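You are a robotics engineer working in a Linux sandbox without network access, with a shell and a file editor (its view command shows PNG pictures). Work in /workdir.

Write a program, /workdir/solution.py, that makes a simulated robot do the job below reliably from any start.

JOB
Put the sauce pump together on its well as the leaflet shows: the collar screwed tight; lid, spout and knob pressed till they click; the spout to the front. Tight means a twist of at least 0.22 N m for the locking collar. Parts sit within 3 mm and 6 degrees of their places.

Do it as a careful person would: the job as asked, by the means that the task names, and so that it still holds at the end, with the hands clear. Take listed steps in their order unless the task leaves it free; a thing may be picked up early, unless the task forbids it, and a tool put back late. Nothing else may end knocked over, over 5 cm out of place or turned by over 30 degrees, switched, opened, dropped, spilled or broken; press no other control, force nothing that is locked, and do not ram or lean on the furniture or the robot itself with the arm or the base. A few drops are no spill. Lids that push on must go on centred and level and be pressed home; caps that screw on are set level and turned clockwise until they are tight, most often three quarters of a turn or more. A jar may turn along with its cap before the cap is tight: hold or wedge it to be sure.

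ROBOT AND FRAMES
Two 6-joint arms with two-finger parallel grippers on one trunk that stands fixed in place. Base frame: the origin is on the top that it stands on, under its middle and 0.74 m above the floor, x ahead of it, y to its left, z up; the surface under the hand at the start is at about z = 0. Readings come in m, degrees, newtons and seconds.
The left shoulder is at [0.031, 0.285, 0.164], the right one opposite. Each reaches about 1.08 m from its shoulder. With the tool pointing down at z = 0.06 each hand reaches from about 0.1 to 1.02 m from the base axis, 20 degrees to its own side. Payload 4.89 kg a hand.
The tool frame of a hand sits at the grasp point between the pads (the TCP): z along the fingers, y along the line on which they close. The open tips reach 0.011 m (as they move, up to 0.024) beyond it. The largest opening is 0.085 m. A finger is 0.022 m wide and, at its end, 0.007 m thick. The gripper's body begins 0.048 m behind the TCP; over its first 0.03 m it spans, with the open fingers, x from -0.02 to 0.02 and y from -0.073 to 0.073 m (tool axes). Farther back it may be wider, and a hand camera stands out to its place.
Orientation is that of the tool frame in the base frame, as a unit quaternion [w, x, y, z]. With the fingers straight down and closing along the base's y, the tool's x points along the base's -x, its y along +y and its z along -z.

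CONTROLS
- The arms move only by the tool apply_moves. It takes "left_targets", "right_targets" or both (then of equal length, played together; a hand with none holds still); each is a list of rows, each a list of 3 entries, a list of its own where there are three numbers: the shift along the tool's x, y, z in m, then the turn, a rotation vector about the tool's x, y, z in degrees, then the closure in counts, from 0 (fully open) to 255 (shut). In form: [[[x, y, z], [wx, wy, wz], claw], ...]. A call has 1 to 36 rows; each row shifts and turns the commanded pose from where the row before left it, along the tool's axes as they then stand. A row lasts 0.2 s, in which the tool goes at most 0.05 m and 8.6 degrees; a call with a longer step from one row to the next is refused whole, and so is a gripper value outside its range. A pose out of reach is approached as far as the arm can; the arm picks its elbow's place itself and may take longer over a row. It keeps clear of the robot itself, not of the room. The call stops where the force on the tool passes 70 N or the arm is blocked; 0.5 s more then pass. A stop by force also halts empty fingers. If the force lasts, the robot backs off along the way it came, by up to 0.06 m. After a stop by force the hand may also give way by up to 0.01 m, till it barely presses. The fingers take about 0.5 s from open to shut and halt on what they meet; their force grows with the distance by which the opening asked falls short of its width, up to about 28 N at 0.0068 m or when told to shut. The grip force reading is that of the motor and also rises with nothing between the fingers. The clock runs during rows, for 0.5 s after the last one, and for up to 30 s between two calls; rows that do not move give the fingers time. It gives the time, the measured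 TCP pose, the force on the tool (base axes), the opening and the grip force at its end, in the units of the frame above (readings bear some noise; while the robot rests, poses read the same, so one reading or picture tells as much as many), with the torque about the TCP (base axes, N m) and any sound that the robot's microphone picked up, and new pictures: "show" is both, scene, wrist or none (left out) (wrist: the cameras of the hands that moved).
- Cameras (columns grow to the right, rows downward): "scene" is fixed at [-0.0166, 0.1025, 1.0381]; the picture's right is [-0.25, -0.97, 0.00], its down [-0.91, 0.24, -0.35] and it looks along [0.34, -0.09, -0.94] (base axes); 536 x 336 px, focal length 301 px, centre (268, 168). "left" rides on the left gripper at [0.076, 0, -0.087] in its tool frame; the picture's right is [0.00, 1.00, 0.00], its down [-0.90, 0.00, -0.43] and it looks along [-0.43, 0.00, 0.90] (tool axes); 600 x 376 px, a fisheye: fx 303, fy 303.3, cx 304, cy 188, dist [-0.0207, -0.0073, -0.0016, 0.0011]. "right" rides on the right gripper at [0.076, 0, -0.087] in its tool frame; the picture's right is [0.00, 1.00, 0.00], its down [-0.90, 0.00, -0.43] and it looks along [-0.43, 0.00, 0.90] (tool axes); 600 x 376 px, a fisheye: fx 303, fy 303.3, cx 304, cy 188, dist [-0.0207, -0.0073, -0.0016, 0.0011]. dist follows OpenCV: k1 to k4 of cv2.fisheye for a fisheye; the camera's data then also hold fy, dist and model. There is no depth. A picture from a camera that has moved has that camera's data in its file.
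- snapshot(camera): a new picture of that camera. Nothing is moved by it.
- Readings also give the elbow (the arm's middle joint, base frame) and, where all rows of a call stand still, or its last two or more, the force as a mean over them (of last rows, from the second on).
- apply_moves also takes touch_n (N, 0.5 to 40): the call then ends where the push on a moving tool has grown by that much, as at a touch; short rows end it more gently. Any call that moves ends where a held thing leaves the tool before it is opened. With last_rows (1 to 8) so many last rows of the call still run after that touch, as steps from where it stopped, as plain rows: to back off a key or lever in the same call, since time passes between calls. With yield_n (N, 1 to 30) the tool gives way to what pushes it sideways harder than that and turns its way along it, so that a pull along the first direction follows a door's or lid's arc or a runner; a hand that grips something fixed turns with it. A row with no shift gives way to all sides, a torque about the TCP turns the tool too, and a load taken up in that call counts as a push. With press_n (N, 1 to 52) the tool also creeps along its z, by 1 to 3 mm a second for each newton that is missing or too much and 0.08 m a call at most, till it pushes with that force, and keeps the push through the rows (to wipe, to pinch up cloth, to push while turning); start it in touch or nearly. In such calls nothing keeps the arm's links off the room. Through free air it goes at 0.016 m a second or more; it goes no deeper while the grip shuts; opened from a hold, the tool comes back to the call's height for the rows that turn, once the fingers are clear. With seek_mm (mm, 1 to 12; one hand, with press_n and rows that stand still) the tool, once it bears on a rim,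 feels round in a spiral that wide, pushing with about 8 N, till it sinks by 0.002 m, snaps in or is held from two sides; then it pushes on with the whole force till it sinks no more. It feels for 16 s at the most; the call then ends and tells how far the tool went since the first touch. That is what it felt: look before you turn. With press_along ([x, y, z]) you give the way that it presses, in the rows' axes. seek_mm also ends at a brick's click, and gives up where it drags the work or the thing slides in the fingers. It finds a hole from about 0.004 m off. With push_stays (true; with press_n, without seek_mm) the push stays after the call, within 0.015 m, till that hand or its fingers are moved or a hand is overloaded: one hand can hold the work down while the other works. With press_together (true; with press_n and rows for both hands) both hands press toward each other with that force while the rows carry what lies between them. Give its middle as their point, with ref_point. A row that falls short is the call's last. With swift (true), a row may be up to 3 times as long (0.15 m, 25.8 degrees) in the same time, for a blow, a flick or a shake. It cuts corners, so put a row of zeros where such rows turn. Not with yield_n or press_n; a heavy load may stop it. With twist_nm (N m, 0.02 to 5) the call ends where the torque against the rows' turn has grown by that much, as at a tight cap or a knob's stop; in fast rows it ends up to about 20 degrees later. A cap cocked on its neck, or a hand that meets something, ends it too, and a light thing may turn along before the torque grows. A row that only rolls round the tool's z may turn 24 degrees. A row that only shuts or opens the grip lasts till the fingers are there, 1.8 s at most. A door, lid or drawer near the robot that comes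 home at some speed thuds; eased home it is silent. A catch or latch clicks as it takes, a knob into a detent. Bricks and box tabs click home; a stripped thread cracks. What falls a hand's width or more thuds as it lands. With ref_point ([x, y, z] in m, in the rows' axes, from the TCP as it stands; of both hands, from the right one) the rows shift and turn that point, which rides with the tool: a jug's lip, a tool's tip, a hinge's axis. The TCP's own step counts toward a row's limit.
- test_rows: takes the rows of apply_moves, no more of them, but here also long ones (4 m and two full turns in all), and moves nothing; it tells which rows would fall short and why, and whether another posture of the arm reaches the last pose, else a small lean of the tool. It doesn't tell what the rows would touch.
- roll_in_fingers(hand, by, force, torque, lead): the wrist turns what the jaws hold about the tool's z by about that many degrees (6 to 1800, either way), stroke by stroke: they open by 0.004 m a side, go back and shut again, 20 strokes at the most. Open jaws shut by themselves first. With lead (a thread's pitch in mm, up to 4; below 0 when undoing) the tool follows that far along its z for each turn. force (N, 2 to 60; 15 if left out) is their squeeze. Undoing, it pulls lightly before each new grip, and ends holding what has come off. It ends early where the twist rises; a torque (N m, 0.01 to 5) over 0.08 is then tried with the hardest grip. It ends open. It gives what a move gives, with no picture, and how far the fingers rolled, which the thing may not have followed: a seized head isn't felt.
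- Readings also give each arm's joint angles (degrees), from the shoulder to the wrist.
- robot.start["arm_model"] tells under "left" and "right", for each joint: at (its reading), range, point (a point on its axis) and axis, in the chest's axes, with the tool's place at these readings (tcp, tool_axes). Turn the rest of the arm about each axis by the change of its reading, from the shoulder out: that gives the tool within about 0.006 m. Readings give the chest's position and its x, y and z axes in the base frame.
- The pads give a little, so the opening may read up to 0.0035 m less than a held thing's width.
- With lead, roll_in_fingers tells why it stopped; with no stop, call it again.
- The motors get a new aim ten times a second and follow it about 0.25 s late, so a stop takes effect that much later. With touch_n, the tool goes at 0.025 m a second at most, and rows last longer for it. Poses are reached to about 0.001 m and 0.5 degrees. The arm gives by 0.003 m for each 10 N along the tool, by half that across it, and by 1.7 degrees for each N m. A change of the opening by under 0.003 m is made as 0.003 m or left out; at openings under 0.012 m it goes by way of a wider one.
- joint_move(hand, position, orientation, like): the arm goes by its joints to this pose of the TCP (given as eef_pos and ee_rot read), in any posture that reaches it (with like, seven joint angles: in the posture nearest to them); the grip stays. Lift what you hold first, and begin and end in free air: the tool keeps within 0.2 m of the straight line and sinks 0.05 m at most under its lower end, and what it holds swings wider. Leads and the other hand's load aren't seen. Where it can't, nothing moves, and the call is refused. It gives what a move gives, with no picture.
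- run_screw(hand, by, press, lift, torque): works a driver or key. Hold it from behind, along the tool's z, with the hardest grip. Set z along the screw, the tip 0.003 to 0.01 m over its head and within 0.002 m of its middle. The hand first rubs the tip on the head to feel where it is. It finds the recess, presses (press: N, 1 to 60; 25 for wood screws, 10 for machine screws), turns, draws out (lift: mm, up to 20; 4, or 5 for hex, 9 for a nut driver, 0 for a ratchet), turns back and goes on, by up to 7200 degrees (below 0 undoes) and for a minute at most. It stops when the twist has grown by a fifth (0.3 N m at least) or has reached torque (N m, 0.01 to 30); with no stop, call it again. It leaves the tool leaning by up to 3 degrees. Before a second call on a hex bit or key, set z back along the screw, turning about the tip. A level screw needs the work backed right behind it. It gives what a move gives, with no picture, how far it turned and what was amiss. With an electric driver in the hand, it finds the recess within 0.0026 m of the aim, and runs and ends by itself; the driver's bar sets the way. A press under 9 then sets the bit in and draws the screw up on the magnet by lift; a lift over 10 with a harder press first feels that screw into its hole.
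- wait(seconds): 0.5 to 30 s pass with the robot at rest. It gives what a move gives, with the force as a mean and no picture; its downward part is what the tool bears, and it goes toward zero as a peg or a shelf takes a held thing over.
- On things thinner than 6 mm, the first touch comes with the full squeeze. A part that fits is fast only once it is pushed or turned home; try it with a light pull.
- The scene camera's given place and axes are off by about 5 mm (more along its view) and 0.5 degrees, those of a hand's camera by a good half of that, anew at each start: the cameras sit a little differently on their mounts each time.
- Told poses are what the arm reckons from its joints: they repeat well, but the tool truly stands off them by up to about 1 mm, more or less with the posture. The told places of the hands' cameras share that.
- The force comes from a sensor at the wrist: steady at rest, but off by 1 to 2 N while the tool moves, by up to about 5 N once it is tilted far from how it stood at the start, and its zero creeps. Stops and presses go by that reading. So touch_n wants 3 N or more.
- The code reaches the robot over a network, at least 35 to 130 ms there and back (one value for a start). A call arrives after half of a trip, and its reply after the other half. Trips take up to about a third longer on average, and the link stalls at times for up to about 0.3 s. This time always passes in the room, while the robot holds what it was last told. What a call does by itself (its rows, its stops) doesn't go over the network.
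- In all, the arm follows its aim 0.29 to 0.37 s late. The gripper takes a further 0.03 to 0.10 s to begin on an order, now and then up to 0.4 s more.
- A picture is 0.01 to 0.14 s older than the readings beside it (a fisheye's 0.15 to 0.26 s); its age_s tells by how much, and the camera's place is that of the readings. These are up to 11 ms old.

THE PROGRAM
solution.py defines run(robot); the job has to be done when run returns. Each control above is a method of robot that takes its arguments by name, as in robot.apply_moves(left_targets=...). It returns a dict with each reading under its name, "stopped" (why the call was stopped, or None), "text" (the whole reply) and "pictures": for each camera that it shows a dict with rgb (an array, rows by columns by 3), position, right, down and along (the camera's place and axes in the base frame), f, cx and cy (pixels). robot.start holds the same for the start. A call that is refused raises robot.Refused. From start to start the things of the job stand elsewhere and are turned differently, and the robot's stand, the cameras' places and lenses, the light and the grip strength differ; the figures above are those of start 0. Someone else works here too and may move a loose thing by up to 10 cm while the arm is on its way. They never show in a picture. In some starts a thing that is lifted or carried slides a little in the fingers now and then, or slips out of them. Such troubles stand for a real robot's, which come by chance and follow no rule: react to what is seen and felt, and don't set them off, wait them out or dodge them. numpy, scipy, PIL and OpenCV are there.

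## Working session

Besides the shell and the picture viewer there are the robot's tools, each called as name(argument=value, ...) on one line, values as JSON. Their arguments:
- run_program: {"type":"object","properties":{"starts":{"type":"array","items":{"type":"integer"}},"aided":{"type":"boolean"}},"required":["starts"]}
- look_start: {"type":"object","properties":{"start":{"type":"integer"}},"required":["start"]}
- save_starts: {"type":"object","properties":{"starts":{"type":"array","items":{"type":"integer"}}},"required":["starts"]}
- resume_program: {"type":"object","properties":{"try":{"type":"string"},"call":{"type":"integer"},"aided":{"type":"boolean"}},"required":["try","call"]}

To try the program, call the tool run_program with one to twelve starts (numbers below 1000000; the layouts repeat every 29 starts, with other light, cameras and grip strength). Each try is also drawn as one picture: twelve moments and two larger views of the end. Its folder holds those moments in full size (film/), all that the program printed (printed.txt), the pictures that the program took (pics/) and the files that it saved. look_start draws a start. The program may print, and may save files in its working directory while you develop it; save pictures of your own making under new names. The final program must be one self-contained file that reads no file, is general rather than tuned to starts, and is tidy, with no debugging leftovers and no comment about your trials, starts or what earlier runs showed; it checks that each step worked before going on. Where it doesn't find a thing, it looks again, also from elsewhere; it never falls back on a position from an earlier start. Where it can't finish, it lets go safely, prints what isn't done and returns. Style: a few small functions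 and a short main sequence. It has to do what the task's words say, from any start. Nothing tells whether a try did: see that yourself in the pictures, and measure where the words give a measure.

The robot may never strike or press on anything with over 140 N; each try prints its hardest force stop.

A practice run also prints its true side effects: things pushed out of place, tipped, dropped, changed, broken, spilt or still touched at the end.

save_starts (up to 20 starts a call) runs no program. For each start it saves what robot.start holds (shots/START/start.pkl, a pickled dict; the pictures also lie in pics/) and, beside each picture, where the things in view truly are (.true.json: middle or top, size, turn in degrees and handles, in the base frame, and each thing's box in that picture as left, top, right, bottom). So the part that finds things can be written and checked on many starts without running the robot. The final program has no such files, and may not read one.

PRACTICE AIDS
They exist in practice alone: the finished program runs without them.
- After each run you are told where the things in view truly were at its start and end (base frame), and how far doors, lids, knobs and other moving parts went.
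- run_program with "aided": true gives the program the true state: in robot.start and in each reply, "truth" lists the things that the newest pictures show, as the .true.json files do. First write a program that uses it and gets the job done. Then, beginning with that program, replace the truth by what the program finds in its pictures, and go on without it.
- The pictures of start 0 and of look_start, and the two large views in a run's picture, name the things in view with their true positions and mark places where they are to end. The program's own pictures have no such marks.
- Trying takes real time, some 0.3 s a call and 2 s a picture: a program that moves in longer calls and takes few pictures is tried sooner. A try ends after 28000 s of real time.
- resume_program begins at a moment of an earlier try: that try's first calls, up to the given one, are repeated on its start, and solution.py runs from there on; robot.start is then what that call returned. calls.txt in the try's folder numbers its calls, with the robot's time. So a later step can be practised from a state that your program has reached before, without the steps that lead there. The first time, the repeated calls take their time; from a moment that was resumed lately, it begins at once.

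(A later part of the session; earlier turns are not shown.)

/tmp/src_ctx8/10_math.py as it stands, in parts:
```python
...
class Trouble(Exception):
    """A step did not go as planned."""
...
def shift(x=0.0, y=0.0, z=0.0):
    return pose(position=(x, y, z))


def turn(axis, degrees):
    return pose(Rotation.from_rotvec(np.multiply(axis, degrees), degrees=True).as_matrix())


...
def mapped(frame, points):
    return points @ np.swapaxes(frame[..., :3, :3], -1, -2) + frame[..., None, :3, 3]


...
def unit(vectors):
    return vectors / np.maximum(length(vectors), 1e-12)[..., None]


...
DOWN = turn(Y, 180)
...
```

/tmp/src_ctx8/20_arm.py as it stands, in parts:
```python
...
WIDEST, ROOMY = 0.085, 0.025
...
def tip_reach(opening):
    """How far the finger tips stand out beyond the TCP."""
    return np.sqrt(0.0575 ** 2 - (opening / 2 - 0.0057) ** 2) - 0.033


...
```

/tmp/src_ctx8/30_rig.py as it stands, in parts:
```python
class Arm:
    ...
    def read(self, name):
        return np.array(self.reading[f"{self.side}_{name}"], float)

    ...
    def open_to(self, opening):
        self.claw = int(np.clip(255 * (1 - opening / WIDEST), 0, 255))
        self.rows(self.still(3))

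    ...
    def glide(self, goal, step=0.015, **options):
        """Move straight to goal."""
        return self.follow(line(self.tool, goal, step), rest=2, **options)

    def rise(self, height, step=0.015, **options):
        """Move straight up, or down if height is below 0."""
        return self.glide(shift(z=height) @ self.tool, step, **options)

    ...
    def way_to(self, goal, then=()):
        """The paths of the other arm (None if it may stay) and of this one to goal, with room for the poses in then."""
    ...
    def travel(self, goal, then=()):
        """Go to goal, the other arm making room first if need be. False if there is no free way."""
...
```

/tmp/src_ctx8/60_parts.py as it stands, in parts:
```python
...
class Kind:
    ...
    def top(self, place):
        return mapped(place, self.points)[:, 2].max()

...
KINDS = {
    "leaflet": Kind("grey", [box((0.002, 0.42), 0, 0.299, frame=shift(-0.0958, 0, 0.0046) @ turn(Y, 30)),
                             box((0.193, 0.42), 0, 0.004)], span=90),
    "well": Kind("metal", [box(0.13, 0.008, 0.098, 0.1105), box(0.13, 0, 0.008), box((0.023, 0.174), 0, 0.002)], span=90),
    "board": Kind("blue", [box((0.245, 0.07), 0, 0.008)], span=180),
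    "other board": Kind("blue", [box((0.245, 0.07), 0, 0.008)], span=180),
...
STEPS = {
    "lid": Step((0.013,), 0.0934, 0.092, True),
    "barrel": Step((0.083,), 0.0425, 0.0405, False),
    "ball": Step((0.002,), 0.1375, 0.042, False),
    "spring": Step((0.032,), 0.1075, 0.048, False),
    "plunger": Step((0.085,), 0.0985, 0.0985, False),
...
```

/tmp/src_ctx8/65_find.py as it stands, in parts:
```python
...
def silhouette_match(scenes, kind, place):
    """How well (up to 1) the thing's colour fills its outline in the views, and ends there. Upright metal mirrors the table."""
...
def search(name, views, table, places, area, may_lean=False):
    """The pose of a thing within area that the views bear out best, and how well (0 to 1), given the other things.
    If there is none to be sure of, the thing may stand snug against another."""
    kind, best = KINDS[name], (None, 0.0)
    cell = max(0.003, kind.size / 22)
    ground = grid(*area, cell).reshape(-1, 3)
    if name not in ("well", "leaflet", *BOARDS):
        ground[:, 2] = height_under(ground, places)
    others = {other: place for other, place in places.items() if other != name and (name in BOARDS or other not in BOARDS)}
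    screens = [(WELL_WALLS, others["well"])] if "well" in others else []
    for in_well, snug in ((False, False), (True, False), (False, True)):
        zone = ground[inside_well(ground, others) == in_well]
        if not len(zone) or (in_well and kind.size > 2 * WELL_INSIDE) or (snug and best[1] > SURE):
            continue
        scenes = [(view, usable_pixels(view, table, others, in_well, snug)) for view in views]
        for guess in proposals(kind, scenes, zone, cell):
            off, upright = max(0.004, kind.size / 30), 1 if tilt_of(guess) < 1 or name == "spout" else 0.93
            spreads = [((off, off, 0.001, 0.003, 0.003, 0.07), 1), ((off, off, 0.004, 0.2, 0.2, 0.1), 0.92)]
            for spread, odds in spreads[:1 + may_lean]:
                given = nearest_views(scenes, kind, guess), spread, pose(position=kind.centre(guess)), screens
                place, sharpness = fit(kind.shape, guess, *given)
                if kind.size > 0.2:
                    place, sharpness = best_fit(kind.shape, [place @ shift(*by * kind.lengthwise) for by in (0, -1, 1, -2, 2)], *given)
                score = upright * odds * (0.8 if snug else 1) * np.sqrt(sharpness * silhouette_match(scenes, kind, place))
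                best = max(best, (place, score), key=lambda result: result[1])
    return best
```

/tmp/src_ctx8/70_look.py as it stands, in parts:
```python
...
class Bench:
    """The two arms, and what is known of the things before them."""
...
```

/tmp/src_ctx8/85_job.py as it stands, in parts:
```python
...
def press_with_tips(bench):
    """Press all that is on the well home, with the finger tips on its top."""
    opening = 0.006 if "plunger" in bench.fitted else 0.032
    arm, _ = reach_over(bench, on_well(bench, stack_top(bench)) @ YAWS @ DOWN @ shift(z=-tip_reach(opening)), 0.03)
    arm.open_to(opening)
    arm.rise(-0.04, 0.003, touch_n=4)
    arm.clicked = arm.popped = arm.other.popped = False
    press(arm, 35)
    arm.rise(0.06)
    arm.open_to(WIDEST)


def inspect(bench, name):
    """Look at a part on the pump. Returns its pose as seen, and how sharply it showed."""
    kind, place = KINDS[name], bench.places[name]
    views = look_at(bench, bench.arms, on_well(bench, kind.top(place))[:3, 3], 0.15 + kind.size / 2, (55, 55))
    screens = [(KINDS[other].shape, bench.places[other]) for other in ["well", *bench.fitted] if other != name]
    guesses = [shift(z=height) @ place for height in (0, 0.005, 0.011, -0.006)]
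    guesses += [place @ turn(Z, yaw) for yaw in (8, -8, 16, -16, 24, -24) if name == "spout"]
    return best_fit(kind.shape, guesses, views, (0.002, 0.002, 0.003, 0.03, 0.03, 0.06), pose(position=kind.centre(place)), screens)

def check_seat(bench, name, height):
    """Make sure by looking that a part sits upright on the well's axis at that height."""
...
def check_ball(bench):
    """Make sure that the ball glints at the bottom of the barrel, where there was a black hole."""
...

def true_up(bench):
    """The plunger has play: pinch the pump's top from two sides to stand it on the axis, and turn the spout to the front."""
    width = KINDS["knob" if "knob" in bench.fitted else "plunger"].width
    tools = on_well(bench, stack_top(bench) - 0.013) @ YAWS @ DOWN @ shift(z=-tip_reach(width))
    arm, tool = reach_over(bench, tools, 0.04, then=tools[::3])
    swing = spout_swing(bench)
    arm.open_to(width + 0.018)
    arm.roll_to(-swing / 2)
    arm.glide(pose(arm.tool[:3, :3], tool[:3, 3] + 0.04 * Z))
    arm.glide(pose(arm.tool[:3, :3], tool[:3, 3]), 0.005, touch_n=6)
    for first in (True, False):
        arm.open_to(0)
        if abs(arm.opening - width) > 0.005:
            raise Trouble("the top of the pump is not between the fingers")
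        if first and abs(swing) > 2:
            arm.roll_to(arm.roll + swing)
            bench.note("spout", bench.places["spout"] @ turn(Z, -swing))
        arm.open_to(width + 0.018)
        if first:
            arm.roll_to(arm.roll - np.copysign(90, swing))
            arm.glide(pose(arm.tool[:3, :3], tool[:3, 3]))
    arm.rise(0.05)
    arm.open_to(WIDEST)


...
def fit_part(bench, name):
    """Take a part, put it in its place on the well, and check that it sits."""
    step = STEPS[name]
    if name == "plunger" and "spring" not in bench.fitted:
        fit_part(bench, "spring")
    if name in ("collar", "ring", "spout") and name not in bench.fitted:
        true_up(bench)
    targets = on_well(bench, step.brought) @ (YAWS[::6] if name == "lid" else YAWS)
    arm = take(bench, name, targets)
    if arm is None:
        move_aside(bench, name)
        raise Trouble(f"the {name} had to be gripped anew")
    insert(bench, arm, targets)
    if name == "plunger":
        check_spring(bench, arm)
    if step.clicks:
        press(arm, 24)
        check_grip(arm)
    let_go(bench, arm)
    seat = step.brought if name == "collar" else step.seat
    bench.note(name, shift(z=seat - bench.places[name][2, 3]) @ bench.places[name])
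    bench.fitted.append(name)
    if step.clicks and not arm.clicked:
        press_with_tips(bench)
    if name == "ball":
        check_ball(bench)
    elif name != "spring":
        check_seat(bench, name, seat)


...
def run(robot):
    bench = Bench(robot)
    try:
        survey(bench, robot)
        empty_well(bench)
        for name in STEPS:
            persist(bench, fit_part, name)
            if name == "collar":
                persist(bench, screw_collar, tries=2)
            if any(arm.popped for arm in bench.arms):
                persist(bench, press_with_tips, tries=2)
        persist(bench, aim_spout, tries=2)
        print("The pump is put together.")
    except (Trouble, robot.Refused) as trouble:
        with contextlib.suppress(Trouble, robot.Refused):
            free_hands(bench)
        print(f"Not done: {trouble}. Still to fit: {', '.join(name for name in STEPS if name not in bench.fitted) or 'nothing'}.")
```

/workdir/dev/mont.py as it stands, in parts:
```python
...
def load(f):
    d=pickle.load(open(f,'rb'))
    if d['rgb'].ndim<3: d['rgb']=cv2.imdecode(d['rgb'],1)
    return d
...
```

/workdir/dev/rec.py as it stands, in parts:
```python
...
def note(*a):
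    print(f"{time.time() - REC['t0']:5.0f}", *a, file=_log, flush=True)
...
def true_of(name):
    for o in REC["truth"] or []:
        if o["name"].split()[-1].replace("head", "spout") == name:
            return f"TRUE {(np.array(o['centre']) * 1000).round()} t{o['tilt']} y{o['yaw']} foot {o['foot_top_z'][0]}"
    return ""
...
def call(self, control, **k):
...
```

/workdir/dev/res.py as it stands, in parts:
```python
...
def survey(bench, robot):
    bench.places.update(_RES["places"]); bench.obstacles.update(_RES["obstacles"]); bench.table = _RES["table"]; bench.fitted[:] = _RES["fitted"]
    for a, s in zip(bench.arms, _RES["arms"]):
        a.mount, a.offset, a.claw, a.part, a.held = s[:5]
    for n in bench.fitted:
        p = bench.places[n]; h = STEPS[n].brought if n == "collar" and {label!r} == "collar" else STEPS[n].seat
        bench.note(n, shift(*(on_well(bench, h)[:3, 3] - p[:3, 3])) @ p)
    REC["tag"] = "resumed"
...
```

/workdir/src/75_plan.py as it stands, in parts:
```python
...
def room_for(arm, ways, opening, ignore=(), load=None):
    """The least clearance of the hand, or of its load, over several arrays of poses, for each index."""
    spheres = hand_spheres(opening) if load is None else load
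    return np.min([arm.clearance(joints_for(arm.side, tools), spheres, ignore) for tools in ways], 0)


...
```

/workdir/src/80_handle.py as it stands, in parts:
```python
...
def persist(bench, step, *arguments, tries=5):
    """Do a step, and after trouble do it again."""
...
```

```bash
cd /workdir; f(){ awk -v a="#$2 " -v b="#$3 " 'index($0,a){p=1} p{print} index($0,b){if(p)exit}' runs/$1/log.txt | grep -v "  view" | cut -c1-200; }; echo 130; f 044_start130 44 95; echo 131; f 044_start131 176 192
```

```text
130
  343   #44 r {'right': 3} c 255 tcp [ 390.9 -183.2   34.8] F [ 0.1  0.3 -0.1] Tz 0.0 o 42.4 q6 61.6 | 
  347   #45 r {'right': 8} c 255 tcp [ 390.7 -183.2   90.2] F [-0.3 -0.2 -2.4] Tz -0.01 o 42.4 q6 61.6 | 
  352   #46 r {'right': 14} c 255 tcp [309.   49.2 145.9] F [ 0.1 -0.2 -1.8] Tz 0.01 o 42.4 q6 77.8 | 
  352 > measure_held held_lid
  361   #48 l {'left_': 21} c 0 tcp [386.1 127.  224. ] F [-2.5  0.4 -0.9] Tz 0.2 o 85.0 q6 -141.1 | 
  362 best_fit 2 [309.   49.1 110.7] t0.2 y-0 -> [308.8  48.  110.3] t0.6 y-0 0.56 ['TRUE [310.  48. 128.] t0 y89.0 foot 0.111']
  363 best_fit 2 [309.   49.1 110.7] t0.2 y-0 -> [308.7  48.  110.3] t0.6 y-0 0.57 ['TRUE [310.  48. 128.] t0 y89.0 foot 0.111']
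  365   #50 r {'right': 3} c 255 tcp [307.8  50.4 147.9] F [ 0.1  0.  -1.6] Tz 0.0 o 42.4 q6 77.5 | 
  366   #51 r {'right': 3} c 255 tcp [309.   50.5 147.4] F [-0.1 -0.2 -1.7] Tz 0.0 o 42.4 q6 78.0 | 
  369   #52 r {'right': 7, 'touch': 6} c 255 tcp [309.1  50.6 131.9] F [ 0.2 -0.2 -1.8] Tz 0.0 o 42.4 q6 78.0 | stopped in row 7 (right hand): the force on the tool changed by as much as was asked; th
  370   #53 r {'right': 3, 'touch': 6} c 255 tcp [309.   50.4 131.3] F [ 0.2 -0.1 -1.5] Tz 0.0 o 42.4 q6 78.0 | stopped in row 2 (right hand): the force on the tool changed by as much as was asked; th
  370 lower True 2.3
  371   #54 r {'right': 3} c 255 tcp [309.   50.4 131.1] F [-0.7 -0.8  2. ] Tz 0.01 o 42.4 q6 78.0 | 
  373   #55 r {'right': 3} c 255 tcp [309.   50.5 131. ] F [-0.2 -0.4  3.6] Tz 0.01 o 42.4 q6 78.0 | 
  375   #56 r {'right': 3} c 255 tcp [309.   50.5 131. ] F [-1.4 -2.  11. ] Tz 0.01 o 42.4 q6 77.9 | 
  376   #57 r {'right': 3} c 255 tcp [309.1  50.5 131. ] F [-1.9 -2.3 13.1] Tz -0.03 o 42.4 q6 77.9 | 
  378   #58 r {'right': 3} c 255 tcp [309.1  50.5 131. ] F [-3.3 -4.2 18.5] Tz 0.01 o 42.4 q6 77.9 | 
  380   #59 r {'right': 3} c 255 tcp [309.1  50.5 130.9] F [-3.3 -4.3 20. ] Tz 0.08 o 42.4 q6 77.9 | 
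  381   #60 r {'right': 3} c 255 tcp [309.2  50.7 129.1] F [-2.8 -3.5 19. ] Tz 0.11 o 42.4 q6 77.9 | 
  383   #61 r {'right': 3} c 255 tcp [309.2  50.7 129.1] F [-3.9 -4.9 22.2] Tz 0.11 o 42.4 q6 77.8 | 
  385   #62 r {'right': 3} c 255 tcp [309.2  50.7 129. ] F [-5.  -5.9 27.1] Tz 0.08 o 42.4 q6 77.9 | 
  387   #63 r {'right': 3} c 87 tcp [309.2  50.7 129. ] F [ 0.2  0.1 -0.4] Tz 0.0 o 56.0 q6 77.9 | 
  389   #64 r {'right': 8} c 87 tcp [308.   49.4 197.1] F [ 0.1 -0.2  0. ] Tz -0.01 o 56.0 q6 77.7 | 
  391   #65 r {'right': 3} c 0 tcp [308.   49.4 197. ] F [ 0.1 -0.5 -0.3] Tz -0.01 o 85.0 q6 77.7 | 
  391 > press_with_tips tips
  393   #66 r {'right': 3} c 0 tcp [308.6  49.7 179.8] F [ 0.  -0.1 -0.1] Tz 0.01 o 85.0 q6 77.9 | 
  394   #67 r {'right': 3} c 0 tcp [307.4  49.5 178.8] F [ 0.1 -0.1 -0.2] Tz -0.01 o 85.0 q6 78.0 | 
  395   #68 r {'right': 3} c 159 tcp [307.5  49.6 178.7] F [ 0.2 -0.1 -0.1] Tz 0.0 o 32.0 q6 78.0 | 
  398   #69 r {'right': 16, 'touch': 4} c 159 tcp [307.3  49.5 153. ] F [ 0.  -0.3  1. ] Tz 0.0 o 32.0 q6 78.0 | stopped in row 11 (right hand): the force on the tool changed by as much as was asked; 
  400   #70 r {'right': 3} c 159 tcp [307.3  49.5 153. ] F [-0.4 -0.7  3.2] Tz 0.0 o 32.0 q6 78.0 | 
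  402   #71 r {'right': 3} c 159 tcp [307.6  50.  152.7] F [-0.8 -0.1  6.7] Tz -0.02 o 32.0 q6 78.1 | 
  403   #72 r {'right': 3} c 159 tcp [307.7  50.3 152.6] F [-1.7  1.2  9.1] Tz 0.01 o 32.4 q6 78.0 | 
  405   #73 r {'right': 3} c 159 tcp [307.7  50.5 152.5] F [-0.2  0.6 10.7] Tz 0.0 o 32.4 q6 78.1 | 
  408   #74 r {'right': 3} c 159 tcp [308.7  50.8 151.9] F [-0.6  0.9 13.2] Tz 0.01 o 33.6 q6 78.0 | 
  411   #75 r {'right': 3} c 159 tcp [308.8  51.5 152.3] F [ 1.   2.4 18.7] Tz -0.02 o 29.2 q6 77.8 | 
  414   #76 r {'right': 3} c 159 tcp [308.9  51.7 152.3] F [ 0.6  1.8 21.3] Tz 0.05 o 29.2 q6 77.8 | 
  416   #77 r {'right': 3} c 159 tcp [308.9  51.8 152.2] F [-0.3  1.5 24.2] Tz 0.01 o 29.6 q6 77.8 | 
  419   #78 r {'right': 3} c 159 tcp [308.9  51.8 152.2] F [-1.4  3.5 28.4] Tz 0.0 o 29.6 q6 77.8 | 
  421   #79 r {'right': 3} c 159 tcp [309.   51.9 152.1] F [-1.6  3.  31.2] Tz 0.03 o 30.0 q6 77.8 | 
  423   #80 r {'right': 6} c 159 tcp [307.7  49.8 179.4] F [-0.2 -0.3 -0.4] Tz -0.01 o 31.6 q6 78.0 | stopped in row 3 (right hand): the held thing left the tool; the commanded pose is now the measure
  424   #81 r {'right': 3} c 0 tcp [307.8  49.9 179.5] F [-0.3 -0.1 -0.5] Tz -0.01 o 85.0 q6 78.0 | 
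  424 > inspect on_lid
  429   #82 r {'right': 10} c 0 tcp [247.9  65.5 229.6] F [ 0.4 -0.8 -1.4] Tz 0.13 o 85.0 q6 84.6 | 
  434   #84 l {'left_': 4} c 0 tcp [352.1  93.5 229.1] F [-1.9  0.3 -1.1] Tz 0.15 o 85.0 q6 -130.7 | 
  436 best_fit 2 [309.7  50.5  92. ] t1.3 y-0 -> [309.7  48.9  95.7] t3.9 y-1 0.51 ['TRUE [310.  49. 113.] t4 y90.0 foot 0.092']
  436 TROUBLE fit_part the lid does not sit in its place
  436 > fit_part lid
  437 plan lid ('right', 'hand tilt', 4, 'held', '[-0.   0.  35.1] t180.0 y150', (0.016, np.float64(0.11)))
  443   #86 l {'left_': 13} c 0 tcp [393.  191.4 367.1] F [-0.4  0.1  0.1] Tz -0.01 o 85.0 q6 -130.3 | 
  446   #87 r {'right': 10} c 0 tcp [307.5  49.1 240.5] F [-0.1 -0.6 -0.6] Tz -0.01 o 85.0 q6 79.2 | 
  448   #88 r {'right': 3} c 75 tcp [307.5  49.1 240.5] F [-0.1 -0.5 -0.6] Tz -0.01 o 60.4 q6 79.2 | 
  449   #89 r {'right': 3} c 75 tcp [307.5  49.1 240.4] F [-0.3 -0.2 -0.7] Tz 0.0 o 60.4 q6 79.7 | 
  454   #90 r {'right': 24, 'touch': 6} c 75 tcp [307.1  47.4 130.4] F [ 0.  -0.1  0.2] Tz 0.01 o 60.4 q6 79.8 | 
  458   #91 r {'right': 3} c 255 tcp [307.2  48.9 131.3] F [2.7 7.  0.3] Tz 0.0 o 42.4 q6 79.6 | 
  464   #92 r {'right': 13} c 255 tcp [306.1  47.6 240.6] F [-0.3 -0.2 -1.9] Tz 0.0 o 42.4 q6 79.7 | 
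  468   #93 r {'right': 6} c 255 tcp [307.9  50.2 147.1] F [-0.3 -0.3 -1.8] Tz 0.01 o 42.4 q6 77.8 | 
  468 > measure_held held_lid
  477   #95 l {'left_': 14} c 0 tcp [385.9 128.  220.5] F [-2.4  0.  -1. ] Tz 0.16 o 85.0 q6 -141.2 | 
131
  767   #176 r {'right': 19} c 0 tcp [ 216.2 -240.2  585.1] F [ 0.3 -0.7 -0.2] Tz 0.01 o 84.8 q6 58.3 | 
  776   #177 l {'left_': 36} c 0 tcp [619.2 -25.3 413.5] F [-0.1  0.4 -0.4] Tz -0.04 o 85.0 q6 112.8 | 
  782   #178 l {'left_': 25} c 0 tcp [ 307.2 -306.7   88. ] F [0.3 0.4 0.4] Tz 0.0 o 85.0 q6 120.8 | 
  784 still_there True TRUE [ 306. -309.   13.] t0 y152.0 foot 0.0
  786   #180 l {'left_': 3} c 52 tcp [ 307.3 -306.7   88. ] F [0.2 0.5 0. ] Tz -0.01 o 68.4 q6 120.8 | 
  787   #181 l {'left_': 3} c 52 tcp [ 305.6 -309.6   89. ] F [ 0.5  0.2 -0.1] Tz -0.03 o 68.4 q6 120.5 | 
  791   #182 l {'left_': 14, 'touch': 6} c 52 tcp [ 306.2 -308.7   41.4] F [0.  0.4 1.7] Tz -0.03 o 68.4 q6 121.1 | stopped in row 13 (left hand): the force on the tool changed by as much as was asked
  791 TROUBLE fit_part the hand met something on its way to the collar
  794   #183 l {'left_': 10} c 52 tcp [ 304.9 -308.5  150.3] F [ 0.3 -0.3 -0.6] Tz -0.02 o 68.4 q6 121.2 | 
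  795   #184 l {'left_': 3} c 0 tcp [ 304.9 -308.5  150.2] F [ 0.3 -0.2 -0.7] Tz -0.03 o 85.0 q6 121.2 | 
  795 > fit_part collar
  795 > true_up true
  799   #185 l {'left_': 14} c 0 tcp [309.3  50.7 254.2] F [ 0.1 -0.9 -0.2] Tz -0.02 o 85.0 q6 128.5 | 
  800   #186 l {'left_': 3} c 0 tcp [308.4  50.8 255.2] F [-0.1 -0.7  0.1] Tz -0.02 o 85.0 q6 128.5 | 
  802   #187 l {'left_': 3} c 160 tcp [308.3  50.9 255.1] F [ 0.  -0.3  0. ] Tz -0.04 o 32.0 q6 128.4 | 
  805   #188 l {'left_': 11} c 160 tcp [308.8  50.5 255.1] F [ 0.5  0.1 -0.2] Tz -0.01 o 32.0 q6 0.1 | 
  807   #189 l {'left_': 3} c 160 tcp [308.8  50.5 255.1] F [ 0.4 -0.2  0.1] Tz -0.02 o 32.0 q6 0.2 | 
  809   #190 l {'left_': 11, 'touch': 6} c 160 tcp [308.3  50.7 215. ] F [0.4 0.  0. ] Tz -0.03 o 32.0 q6 0.2 | 
  812   #191 l {'left_': 3} c 255 tcp [308.3  50.7 215.1] F [0.2 0.2 0.3] Tz -0.04 o 14.0 q6 0.2 | 
  814   #192 l {'left_': 3} c 160 tcp [308.3  50.7 215.1] F [ 0.3 -0.1  0.3] Tz -0.02 o 31.6 q6 0.2 | 
```

```bash
cd /workdir; grep -v "  view\|  #" runs/044_start131/log.txt | grep -i "collar" | cut -c1-200 | head -20; for d in runs/0[34]*; do if [ -f $d/log.txt ] && grep -q "press_with_tips" $d/log.txt; then echo $d; awk '/> press_with_tips/{p=1;print prev} {if($0 ~ /> fit_part|> screw/)prev=$0} p&&/heard/{print "   ",$0} p&&/> (inspect|fit_part|aim)/{p=0}' $d/log.txt | cut -c1-200; fi; done; grep -h "met something" runs/04*/log.txt runs/037*/log.txt| cut -c1-120
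```

```text
   69 found 6 {'leaflet': 0.55, 'well': 0.58, 'board': 0.71, 'other board': 0.71, 'lid': 0.64, 'knob': 0.63, 'ring': 0.6, 'collar': 0.67, 'barrel': 0.49, 'spout': 0.42, 'plunger': 0.39, 'spring': 0.57
  300 found 18 {'leaflet': 0.63, 'well': 0.75, 'board': 0.82, 'other board': 0.81, 'lid': 0.75, 'knob': 0.82, 'ring': 0.58, 'collar': 0.66, 'barrel': 0.6, 'spout': 0.55, 'plunger': 0.53, 'spring': 0.6
  717 > fit_part collar
  746 > locate see_collar
  761 search collar 2 0.67 [ 305.5 -308.7   12.8] t0.1 y-1 TRUE [ 306. -309.   13.] t0 y152.0 foot 0.0
  761 plan collar ('left', 'hand tilt', 0, 'held', '[ 0.   0.  33.4] t180.0 y-120', (0.016, np.float64(0.055)))
  791 TROUBLE fit_part the hand met something on its way to the collar
  795 > fit_part collar
  825 > locate see_collar
  838 search collar 2 0.67 [ 245.9 -296.5   13. ] t0.1 y-1 TRUE [ 246. -298.   13.] t0 y152.0 foot 0.0
  839 plan collar ('left', 'hand tilt', 0, 'held', '[ 0.   0.  33.4] t180.0 y105', (0.016, np.float64(0.055)))
  860 > measure_held held_collar
  895 > inspect on_collar
  904 STATE collar call 223 MB 417
  904 > screw_collar screw
 1148 > inspect on_collar
runs/033_start9

runs/034_start13

      885   #262 r {'right': 3} c 237 tcp [308.5 -49.5 226.7] F [-0.9 -1.9 17.6] Tz 0.02 o 4.4 q6 -126.0 | heard: snap
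runs/037_start61
 1325 > screw_collar screw
runs/037_start74
 1219 > screw_collar screw
 1687 > fit_part spout
runs/042_start123
  828 > screw_collar screw
runs/044_start130
  295 > fit_part lid
runs/044_start141
 1101 > screw_collar screw
  791 TROUBLE fit_part the hand met something on its way to the collar
  688 TROUBLE move_aside the hand met something on its way to the spring
  403 TROUBLE fit_part the hand met something on its way to the lid
```

```bash
cd /workdir; python3 - <<'E'
import json,glob,pickle,numpy as np
np.set_printoptions(precision=4,suppress=True)
for s in (20,7,0,24):
  for f in sorted(glob.glob(f'/workdir/shots/{s}/pics/*.true.json')):
    for o in json.load(open(f))['things']:
        if 'spout' in o['name'] or ('well' in o['name'] and s==20): print(s,f[-20:],o)
print(pickle.load(open('tmp/l20.pkl','rb')))
E
cat tmp/x20.py; cat dev/t56.py; cat dev/t63.py; ls runs/035_start20 | head -80 | tr '\n' ' '; cat runs/043_start20/log.txt | cut -c1-250
```

```text
20 s/000_left.true.json {'name': 'well lid', 'centre': [0.474, 0.014, 0.017], 'size': [0.13, 0.13, 0.033], 'yaw': 130.0, 'tilt': 0, 'foot_top_z': [0.0, 0.033], 'box': [115, 195, 193, 261]}
20 s/000_left.true.json {'name': 'spout head', 'centre': [0.32, 0.208, 0.015], 'size': [0.028, 0.113, 0.043], 'yaw': 16.0, 'tilt': 102, 'foot_top_z': [-0.005, 0.035], 'box': [197, 148, 265, 175]}
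20 /000_right.true.json {'name': 'well lid', 'centre': [0.474, 0.014, 0.017], 'size': [0.13, 0.13, 0.033], 'yaw': 130.0, 'tilt': 0, 'foot_top_z': [0.0, 0.033], 'box': [224, -15, 373, 119]}
20 /000_right.true.json {'name': 'spout head', 'centre': [0.32, 0.208, 0.015], 'size': [0.028, 0.113, 0.043], 'yaw': 16.0, 'tilt': 102, 'foot_top_z': [-0.005, 0.035], 'box': [398, -67, 488, -14]}
20 /000_scene.true.json {'name': 'well lid', 'centre': [0.474, 0.014, 0.017], 'size': [0.13, 0.13, 0.033], 'yaw': 130.0, 'tilt': 0, 'foot_top_z': [0.0, 0.033], 'box': [330, 153, 388, 196]}
20 /000_scene.true.json {'name': 'spout head', 'centre': [0.32, 0.208, 0.015], 'size': [0.028, 0.113, 0.043], 'yaw': 16.0, 'tilt': 102, 'foot_top_z': [-0.005, 0.035], 'box': [247, 170, 288, 192]}
7 s/000_left.true.json {'name': 'spout head', 'centre': [0.115, 0.037, 0.01], 'size': [0.028, 0.113, 0.043], 'yaw': 160.0, 'tilt': 98, 'foot_top_z': [-0.013, 0.034], 'box': [9, -47, 71, 28]}
7 /000_right.true.json {'name': 'spout head', 'centre': [0.115, 0.037, 0.01], 'size': [0.028, 0.113, 0.043], 'yaw': 160.0, 'tilt': 98, 'foot_top_z': [-0.013, 0.034], 'box': [258, -91, 320, -35]}
7 /000_scene.true.json {'name': 'spout head', 'centre': [0.115, 0.037, 0.01], 'size': [0.028, 0.113, 0.043], 'yaw': 160.0, 'tilt': 98, 'foot_top_z': [-0.013, 0.034], 'box': [227, 215, 261, 238]}
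0 s/000_left.true.json {'name': 'spout head', 'centre': [0.329, -0.295, 0.01], 'size': [0.028, 0.113, 0.043], 'yaw': 76.0, 'tilt': 90, 'foot_top_z': [-0.01, 0.029], 'box': [23, -7, 81, 48]}
0 /000_right.true.json {'name': 'spout head', 'centre': [0.329, -0.295, 0.01], 'size': [0.028, 0.113, 0.043], 'yaw': 76.0, 'tilt': 90, 'foot_top_z': [-0.01, 0.029], 'box': [241, -142, 342, -109]}
0 /000_scene.true.json {'name': 'spout head', 'centre': [0.329, -0.295, 0.01], 'size': [0.028, 0.113, 0.043], 'yaw': 76.0, 'tilt': 90, 'foot_top_z': [-0.01, 0.029], 'box': [331, 145, 362, 158]}
24 s/000_left.true.json {'name': 'spout head', 'centre': [0.198, -0.247, 0.028], 'size': [0.028, 0.113, 0.043], 'yaw': -1.0, 'tilt': 3, 'foot_top_z': [0.004, 0.052]}
24 /000_right.true.json {'name': 'spout head', 'centre': [0.198, -0.247, 0.028], 'size': [0.028, 0.113, 0.043], 'yaw': -1.0, 'tilt': 3, 'foot_top_z': [0.004, 0.052], 'box': [97, -126, 186, -71]}
24 /000_scene.true.json {'name': 'spout head', 'centre': [0.198, -0.247, 0.028], 'size': [0.028, 0.113, 0.043], 'yaw': -1.0, 'tilt': 3, 'foot_top_z': [0.004, 0.052], 'box': [351, 263, 376, 283]}
[[-0.1281  0.2107  0.9691  0.3048]
 [ 0.9897  0.09    0.1112  0.1637]
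 [-0.0638  0.9734 -0.22    0.0174]
 [ 0.      0.      0.      1.    ]]

def run(robot):
    bench = Bench(robot); survey(bench, robot)
    T = np.array([[-0.12808794185814537, 0.2106601660510617, 0.9691314532043026, 0.3047795563555823], [0.9897102356226939, 0.08998718644132435, 0.11124727313532526, 0.1637345576639789], [-0.06377404373423176, 0.9734087531534288, -0.2200187960835866, 0.017380411119591405], [0.0, 0.0, 0.0, 1.0]]); bench.note("spout", T); kind = KINDS["spout"]
    arm, tool, spare = next(o for o in grip_options(bench, "spout") if abs(o[1][0, 2]) < 0.1 and o[0].way_to(shift(z=0.06) @ o[1], [o[1]]) is not None)
    print(arm.side, tool[:3, 2], spare)
    arm.travel(shift(z=0.06) @ tool, [tool]); arm.open_to(kind.width + spare); arm.glide(shift(z=0.06) @ tool)
    r = arm.glide(tool, 0.005, touch_n=6); print("down", r["stopped"], (arm.tool - tool)[:3, 3])
    arm.open_to(0); print("opening", arm.opening, arm.read("force"))
    way = -unit(T[:3, 0] * (1, 1, 0))
    for i in range(12):
        r = arm.glide(shift(*way * 0.01 + 0.0012 * Z) @ arm.tool, 0.002, touch_n=12)
        s = arm.call("snapshot", camera=arm.side)
        print(i, bool(r["stopped"]), (arm.tool[:3, 3] * 1000).round(1), arm.read("force"), round(arm.opening, 4), true_of("spout"))
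exec(open('/workdir/dev/off.py').read())
run=sys.argv[1]; c=np.array(eval(sys.argv[2])); fs=[glob.glob(f'/workdir/runs/{run}/v{int(n):03d}_*')[0] for n in sys.argv[3:]]
V=load_views(fs,True)
save([draw(v,[],c,110,2) for v in V],3)
exec(open('/workdir/dev/off.py').read())
d='/workdir/runs/035_start20'
st=pickle.load(open(d+'/state_survey.pkl','rb'))
V=load_views(sorted(glob.glob(d+'/v*.pkl'))[:30])
for v in V: v.arm.mount,v.arm.offset=st['arms'][SIDES.index(v.arm.side)][:2]
k=KINDS['spout']; P=dict(st['places']); P.pop('spout',0); scr=[(WELL_WALLS,P['well'])]
N=[V[i-1] for i in (11,12,19,20,22,23,26,27)]
G=[]
for rest in k.rests[1:]:
  for yaw in (80,90,100,110):
    for dz in (0,0.005,0.01):
        g=turn(Z,yaw)@rest; c=k.centre(g); G.append(shift(0.32-c[0],0.208-c[1],dz)@g)
T,sh=best_fit(k.shape,G,N,(0.004,0.004,0.004,0.2,0.2,0.1),pose(position=(0.32,0.208,0.015)),scr)
print(T,sh,k.centre(T),'head',mapped(T,0.017*Z[None]),'tube end',mapped(T,np.array([[.084,0,.0265],[.096,0,.0075]])))
pickle.dump(T,open('/workdir/tmp/l20.pkl','wb'))
save([draw(v,[(k.shape,T)],(0.32,0.2,0.02),110,2,scr) for v in N],3)
for in_well in (False,True):
    scenes=[(v,usable_pixels(v,st['table'],{a:b for a,b in P.items() if a not in BOARDS},in_well,False)) for v in V[:18]]
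    print(in_well,silhouette_match(scenes,k,T))
    ground=grid(*st['table'],k.size/22).reshape(-1,3); ground[:,2]=height_under(ground,P)
    for g in proposals(k,scenes,ground[inside_well(ground,P)==in_well],k.size/22): print('   ',k.centre(g),mapped(g,0.017*Z[None]),round(tilt_of(g)),round(yaw_of(g)))
calls.txt film film.png log.txt pics printed.txt solution.py state_survey.pkl v001_survey.pkl v002_survey.pkl v003_survey.pkl v004_survey.pkl v005_survey.pkl v006_survey.pkl v007_survey.pkl v008_survey.pkl v009_survey.pkl v010_survey.pkl v011_survey.pkl v012_survey.pkl v013_survey.pkl v014_survey.pkl v015_survey.pkl v016_survey.pkl v017_survey.pkl v018_survey.pkl v019_see_spout.pkl v020_see_spout.pkl v021_see_spout.pkl v022_see_spout.pkl v023_see_spout.pkl v024_see_spout.pkl v025_see_spout.pkl v026_see_spout.pkl v027_see_spout.pkl v028_see_spout.pkl v029_see_spout.pkl v030_see_spout.pkl v031_see_spout.pkl v032_see_spout.pkl v033_see_spout.pkl v034_see_spout.pkl v035_see_spout.pkl v036_see_spout.pkl v037_see_spout.pkl v038_see_spout.pkl v039_see_spout.pkl v040_see_spout.pkl v041_see_spout.pkl v042_see_spout.pkl v043_see_spout.pkl v044_see_spout.pkl v045_see_spout.pkl v046_see_spout.pkl v047_see_spout.pkl v048_see_spout.pkl v049_see_spout.pkl v050_see_spout.pkl v051_see_spout.pkl v052_see_spout.pkl v053_see_spout.pkl v054_see_spout.pkl v055_see_spout.pkl v056_aside_spout.pkl v057_see_spout.pkl v058_see_spout.pkl v059_see_spout.pkl v060_see_spout.pkl v061_see_spout.pkl v062_see_spout.pkl v063_see_spout.pkl v064_see_spout.pkl v065_see_spout.pkl v066_see_spout.pkl v067_see_spout.pkl v068_see_spout.pkl v069_see_spout.pkl v070_see_spout.pkl v071_see_spout.pkl v072_see_spout.pkl   157   #35 l {'left_': 32} c 0 tcp [312.4 151.4  93.3] F [-0.3  1.5  0.3] Tz -0.05 o 85.0 q6 -128.3 |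 
  164   #36 l {'left_': 3} c 147 tcp [312.3 155.1 101.2] F [-3.9 18.9 31.1] Tz -0.22 o 40.4 q6 -127.6 | 
  166   #37 l {'left_': 3} c 147 tcp [312.5 152.7  99.8] F [-0.2 -0.6 -0.3] Tz -0.07 o 38.4 q6 -126.7 | stops so far: 1, the hardest at 70 N / stopped in row 3 (left hand): the force on the tool passed its limit at 70 N (the readings are from after t
  168   #38 l {'left_': 16, 'touch': 6} c 147 tcp [312.7 153.3  99.8] F [-1.  -0.1 -0.3] Tz -0.09 o 36.0 q6 -127.1 | stops so far: 1, the hardest at 70 N / stopped in row 2 (left hand): the force on the tool changed by as much as was asked; the comma
  170   #39 l {'left_': 3} c 255 tcp [312.  154.2  99.6] F [-0.5  1.5  0.5] Tz -0.1 o 0.0 q6 -127.1 | stops so far: 1, the hardest at 70 N
  173   #40 l {'left_': 8, 'touch': 12} c 255 tcp [314.  144.4 101.6] F [-0.4  1.5  0.5] Tz -0.1 o 0.0 q6 -126.5 | stops so far: 1, the hardest at 70 N
  179   #42 l {'left_': 8, 'touch': 12} c 255 tcp [315.4 133.7 102.7] F [-0.4  1.6  0. ] Tz -0.09 o 0.0 q6 -125.7 | stops so far: 1, the hardest at 70 N
  184   #44 l {'left_': 8, 'touch': 12} c 255 tcp [316.6 124.6 103.3] F [-0.2  1.6  0.4] Tz -0.07 o 0.0 q6 -125.1 | stops so far: 1, the hardest at 70 N
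  189   #46 l {'left_': 8, 'touch': 12} c 255 tcp [318.3 113.6 104.7] F [-0.3  1.6  0.3] Tz -0.09 o 0.0 q6 -124.5 | stops so far: 1, the hardest at 70 N
  194   #48 l {'left_': 8, 'touch': 12} c 255 tcp [319.5 103.4 105.9] F [-0.4  1.4  0.2] Tz -0.09 o 0.0 q6 -123.9 | stops so far: 1, the hardest at 70 N
  199   #50 l {'left_': 8, 'touch': 12} c 255 tcp [321.3  93.7 107.5] F [-0.2  1.8 -0.1] Tz -0.07 o 0.0 q6 -123.3 | stops so far: 1, the hardest at 70 N
  203   #52 l {'left_': 8, 'touch': 12} c 255 tcp [322.1  83.7 108.4] F [-0.6  1.6  0.1] Tz -0.12 o 0.0 q6 -122.7 | stops so far: 1, the hardest at 70 N
  207   #54 l {'left_': 8, 'touch': 12} c 255 tcp [323.9  73.4 109.6] F [-0.3  1.7  0.5] Tz -0.06 o 0.0 q6 -122.2 | stops so far: 1, the hardest at 70 N
  211   #56 l {'left_': 8, 'touch': 12} c 255 tcp [325.3  62.5 110.3] F [-0.5  1.6  0.5] Tz -0.11 o 0.0 q6 -121.7 | stops so far: 1, the hardest at 70 N
  216   #58 l {'left_': 8, 'touch': 12} c 255 tcp [326.5  52.4 112.1] F [-0.6  1.9  0.2] Tz -0.11 o 0.0 q6 -121.2 | stops so far: 1, the hardest at 70 N
  220   #60 l {'left_': 8, 'touch': 12} c 255 tcp [328.2  42.8 112.9] F [-0.1  1.9 -0.1] Tz -0.06 o 0.0 q6 -120.7 | stops so far: 1, the hardest at 70 N
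  224   #62 l {'left_': 8, 'touch': 12} c 255 tcp [329.8  32.5 114.1] F [-0.6  1.9  0.4] Tz -0.1 o 0.0 q6 -120.3 | stops so far: 1, the hardest at 70 N
```

```bash
cd /workdir; python3 dev/t56.py 035_start20 "(0.32,0.19,0.02)" 11 12 19 20 22 23
```

```text
(no output)
```

View /workdir/tmp/a.png

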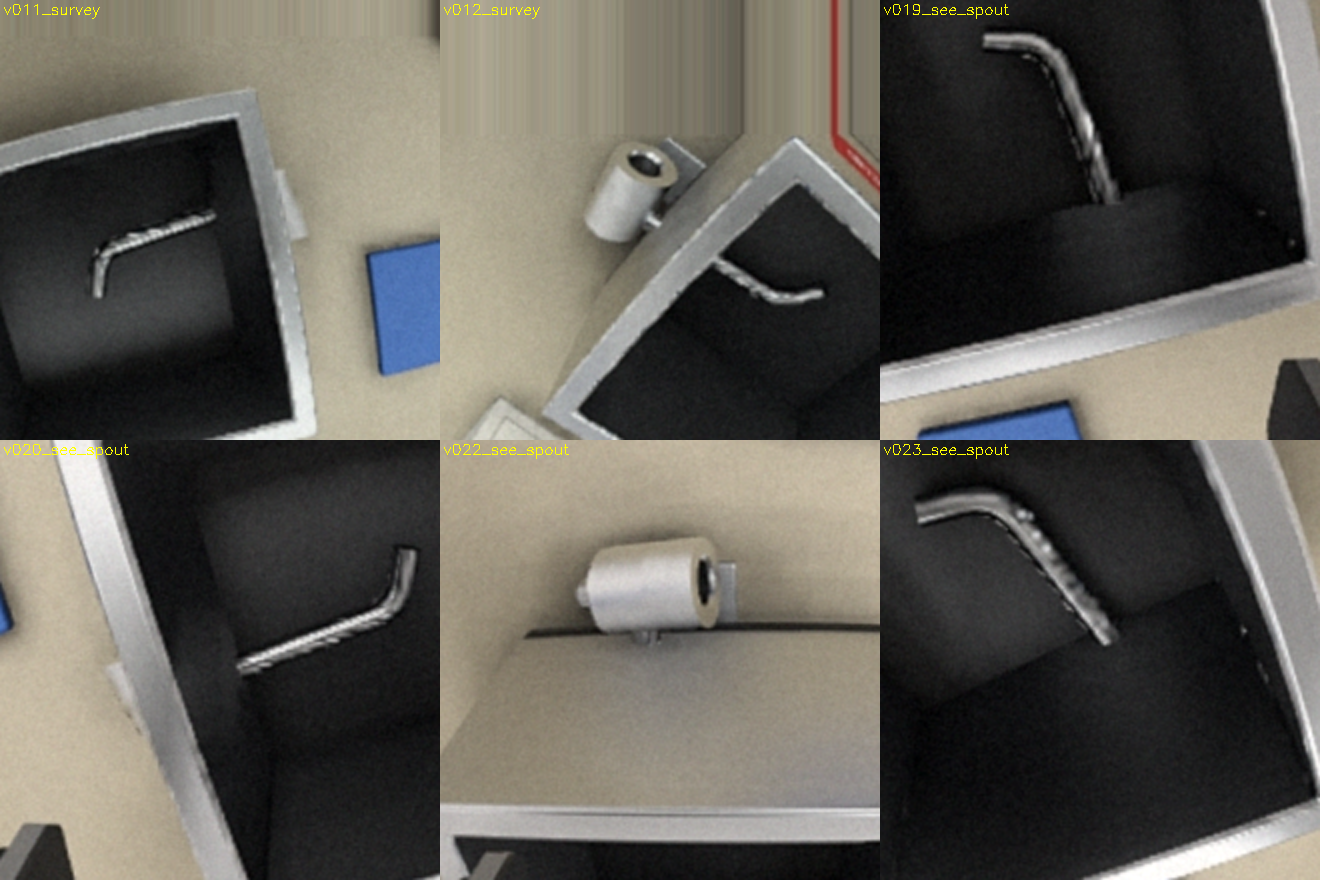

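```bash
cd /workdir; python3 - <<'E'
p='src/85_job.py'; s=open(p).read()
s=s.replace('''    """Press all that is on the well home, with the finger tips on its top."""''','''    """Press all that is on the well home, with the finger tips on its top. True if something clicked."""''')
s=s.replace('''    arm.rise(0.06)
    arm.open_to(WIDEST)


def inspect''','''    arm.rise(0.06)
    arm.open_to(WIDEST)
    return arm.clicked


def mend_pops(bench):
    """Press the pump home again if something has been heard to pop out."""
    if any(arm.popped for arm in bench.arms):
        press_with_tips(bench)


def inspect''')
s=s.replace('''    if step.clicks and not arm.clicked:
        press_with_tips(bench)
    if name == "ball":
        check_ball(bench)
    elif name != "spring":
        check_seat(bench, name, seat)
''','''    fast = not step.clicks or arm.clicked or press_with_tips(bench)
    if name == "ball":
        check_ball(bench)
    elif name != "spring":
        check_seat(bench, name, seat)
    if not fast:
        raise Trouble(f"the {name} did not click")
''')
s=s.replace('''        true_up(bench)
        check_seat(bench, "spout", STEPS["spout"].seat)''','''        true_up(bench)
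        mend_pops(bench)
        check_seat(bench, "spout", STEPS["spout"].seat)''')
s=s.replace('''            if any(arm.popped for arm in bench.arms):
                persist(bench, press_with_tips, tries=2)
''','''            persist(bench, mend_pops, tries=2)
''')
open(p,'w').write(s)
p='src/65_find.py'; s=open(p).read()
s=s.replace('''                score = upright * odds * (0.8 if snug else 1) * np.sqrt(sharpness * silhouette_match(scenes, kind, place))
''','''                sunk = mapped(place, kind.points)[:, 2].min() < -0.0045
                score = upright * odds * 0.8 ** (snug + sunk) * np.sqrt(sharpness * silhouette_match(scenes, kind, place))
''')
open(p,'w').write(s)
E
grep -n "sunk" src/65_find.py; cat dev/res.py
cat > tmp/x20.py <<'E'

def run(robot):
    bench = Bench(robot); survey(bench, robot)
    T = np.array([[-0.12808794185814537, 0.2106601660510617, 0.9691314532043026, 0.3047795563555823], [0.9897102356226939, 0.08998718644132435, 0.11124727313532526, 0.1637345576639789], [-0.06377404373423176, 0.9734087531534288, -0.2200187960835866, 0.017380411119591405], [0.0, 0.0, 0.0, 1.0]]); bench.note("spout", T); kind = KINDS["spout"]
    opts = []
    for arm in bench.arms:
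        for flip in (0, 180):
            tool = shift(0.3255, 0.1635, 0.004) @ turn(Z, 6) @ turn(X, 15) @ DOWN @ turn(Z, 90 + flip) @ shift(z=-tip_reach(0.043))
            room = room_for(arm, [np.array([tool @ shift(z=-b) for b in np.arange(0, 0.12, 0.01)])], 0.058, ("spout",)).min()
            print(arm.side, flip, room)
            if room > 0.001 and arm.way_to(tool @ shift(z=-0.11), [tool]) is not None: opts.append((room, arm, tool))
    _, arm, tool = max(opts, key=lambda o: o[0])
    arm.travel(tool @ shift(z=-0.11), [tool]); arm.open_to(0.058); arm.glide(tool @ shift(z=-0.11))
    r = arm.glide(tool, 0.005, touch_n=6); print("down", r["stopped"], (arm.tool - tool)[:3, 3])
    if r["stopped"]: return
    arm.open_to(0); print("opening", arm.opening, arm.read("force"))
    way = -unit(T[:3, 0] * (1, 1, 0))
    for i in range(11):
        r = arm.glide(shift(*way * 0.01 + 0.0003 * Z) @ arm.tool, 0.002, touch_n=10)
        s = arm.call("snapshot", camera=arm.side)
        print(i, bool(r["stopped"]), (arm.tool[:3, 3] * 1000).round(1), arm.read("force"), round(arm.opening, 4), true_of("spout"))
E
python3 dev/res.py 035_start20 survey tmp/x20.py
```

```text
153:                sunk = mapped(place, kind.points)[:, 2].min() < -0.0045
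154:                score = upright * odds * 0.8 ** (snug + sunk) * np.sqrt(sharpness * silhouette_match(scenes, kind, place))
import sys,os,pickle,subprocess
# res.py RUNDIR LABEL : builds a solution that goes on from a saved state
d,label=sys.argv[1:3]
path=f'/workdir/runs/{d}/state_{label}.pkl'
st=pickle.load(open(path,'rb'))
open('/workdir/tmp/resume_tail.py','w').write(f'''
_RES = pickle.loads({pickle.dumps(st)!r})
REC["calls"] = _RES["calls"]
def survey(bench, robot):
    bench.places.update(_RES["places"]); bench.obstacles.update(_RES["obstacles"]); bench.table = _RES["table"]; bench.fitted[:] = _RES["fitted"]
    for a, s in zip(bench.arms, _RES["arms"]):
        a.mount, a.offset, a.claw, a.part, a.held = s[:5]
    for n in bench.fitted:
        p = bench.places[n]; h = STEPS[n].brought if n == "collar" and {label!r} == "collar" else STEPS[n].seat
        bench.note(n, shift(*(on_well(bench, h)[:3, 3] - p[:3, 3])) @ p)
    REC["tag"] = "resumed"
if _RES['fitted']:
    def empty_well(bench): pass
_fit_part = fit_part
def fit_part(bench, name):
    if name not in _RES["fitted"]: _fit_part(bench, name)
_screw = screw_collar
def screw_collar(bench):
    if {label!r} != "screwed" and "ring" not in _RES["fitted"]: _screw(bench)
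''')
subprocess.run(['python3','/workdir/dev/build.py','/workdir/dev/rec.py','/workdir/tmp/resume_tail.py']+sys.argv[3:])
print('call',st['calls'],st['fitted'])
call 34 []
```

resume_program(try="035_start20", call=34, aided=true)

```text
start 20: the program ran to its end; ended at 166 s after 27 calls; force stops 0; side effects: none; picture: runs/045_start20/film.png
truly, at the start (base frame, m): pump barrel middle [0.171, 0.26, 0.048], turned 49.0 degrees; valve ball middle [0.172, 0.542, 0.008], turned 169.0 degrees; pump spring middle [0.391, 0.359, 0.025], turned -13.0 degrees; pump plunger middle [0.25, 0.608, 0.061], turned -77.0 degrees; portion ring middle [0.173, 0.194, 0.008], turned 147.0 degrees; well lid middle [0.474, 0.014, 0.017], turned 130.0 degrees; locking collar middle [0.404, -0.129, 0.013], turned 150.0 degrees; spout head middle [0.32, 0.208, 0.015], turned 16.0 degrees; pump knob middle [0.157, -0.121, 0.013], turned -27.0 degrees; leaflet middle [0.589, 0.375, 0.133], turned -96.0 degrees; drying board middle [0.27, 0.52, 0.012], turned -77.0 degrees; drying board middle [0.253, -0.01, 0.011], turned -90.0 degrees
truly, at the end (base frame, m): pump barrel middle [0.171, 0.26, 0.048], turned 49.0 degrees; pump spring middle [0.391, 0.359, 0.025], turned -13.0 degrees; portion ring middle [0.173, 0.194, 0.008], turned 147.0 degrees; well lid middle [0.474, 0.014, 0.017], turned 130.0 degrees; locking collar middle [0.404, -0.129, 0.013], turned 150.0 degrees; spout head middle [0.348, 0.209, 0.013], turned 100.0 degrees; pump knob middle [0.157, -0.121, 0.013], turned -27.0 degrees; drying board middle [0.253, -0.01, 0.011], turned -90.0 degrees; leaflet middle [0.589, 0.375, 0.133], turned -96.0 degrees
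left 0 0.004436488339958192
left 180 0.004436488339958192
right 0 0.004436488339958192
right 180 0.004436488339958192
down None [ 0.0006  0.0004 -0.0003]
opening 0.0444 [ 1.1 -2.   2.7]
0 False [328.  148.3  25.4] [ 0.2  0.3 -0.1] 0.0428 TRUE [322. 207.  16.] t90 y104.0 foot -0.001
1 True [328.6 136.2  26.3] [ 0.1  0.6 -0.2] 0.0 TRUE [348. 209.  13.] t90 y100.0 foot -0.001
2 False [330.1 127.   27.1] [ 0.1  0.7 -0.2] 0.0 TRUE [348. 209.  13.] t90 y100.0 foot -0.001
3 False [330.6 116.5  27.3] [-0.1  0.7  0.1] 0.0 TRUE [348. 209.  13.] t90 y100.0 foot -0.001
4 False [332.2 106.3  28. ] [0.1 0.6 0.3] 0.0 TRUE [348. 209.  13.] t90 y100.0 foot -0.001
5 False [332.6  96.5  28. ] [ 0.3  0.8 -0.1] 0.0 TRUE [348. 209.  13.] t90 y100.0 foot -0.001
6 False [334.1  87.2  28.7] [-0.1  0.7 -0.1] 0.0 TRUE [348. 209.  13.] t90 y100.0 foot -0.001
7 False [335.4  77.2  29.1] [ 0.3  0.3 -0.1] 0.0 TRUE [348. 209.  13.] t90 y100.0 foot -0.001
8 False [336.   66.7  29.7] [0.1 0.7 0. ] 0.0 TRUE [348. 209.  13.] t90 y100.0 foot -0.001
9 False [337.5  57.   30.5] [-0.1  0.7 -0.1] 0.0 TRUE [348. 209.  13.] t90 y100.0 foot -0.001
10 False [338.2  46.6  30.7] [-0.1  0.3 -0.3] 0.0 TRUE [348. 209.  13.] t90 y100.0 foot -0.001
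```

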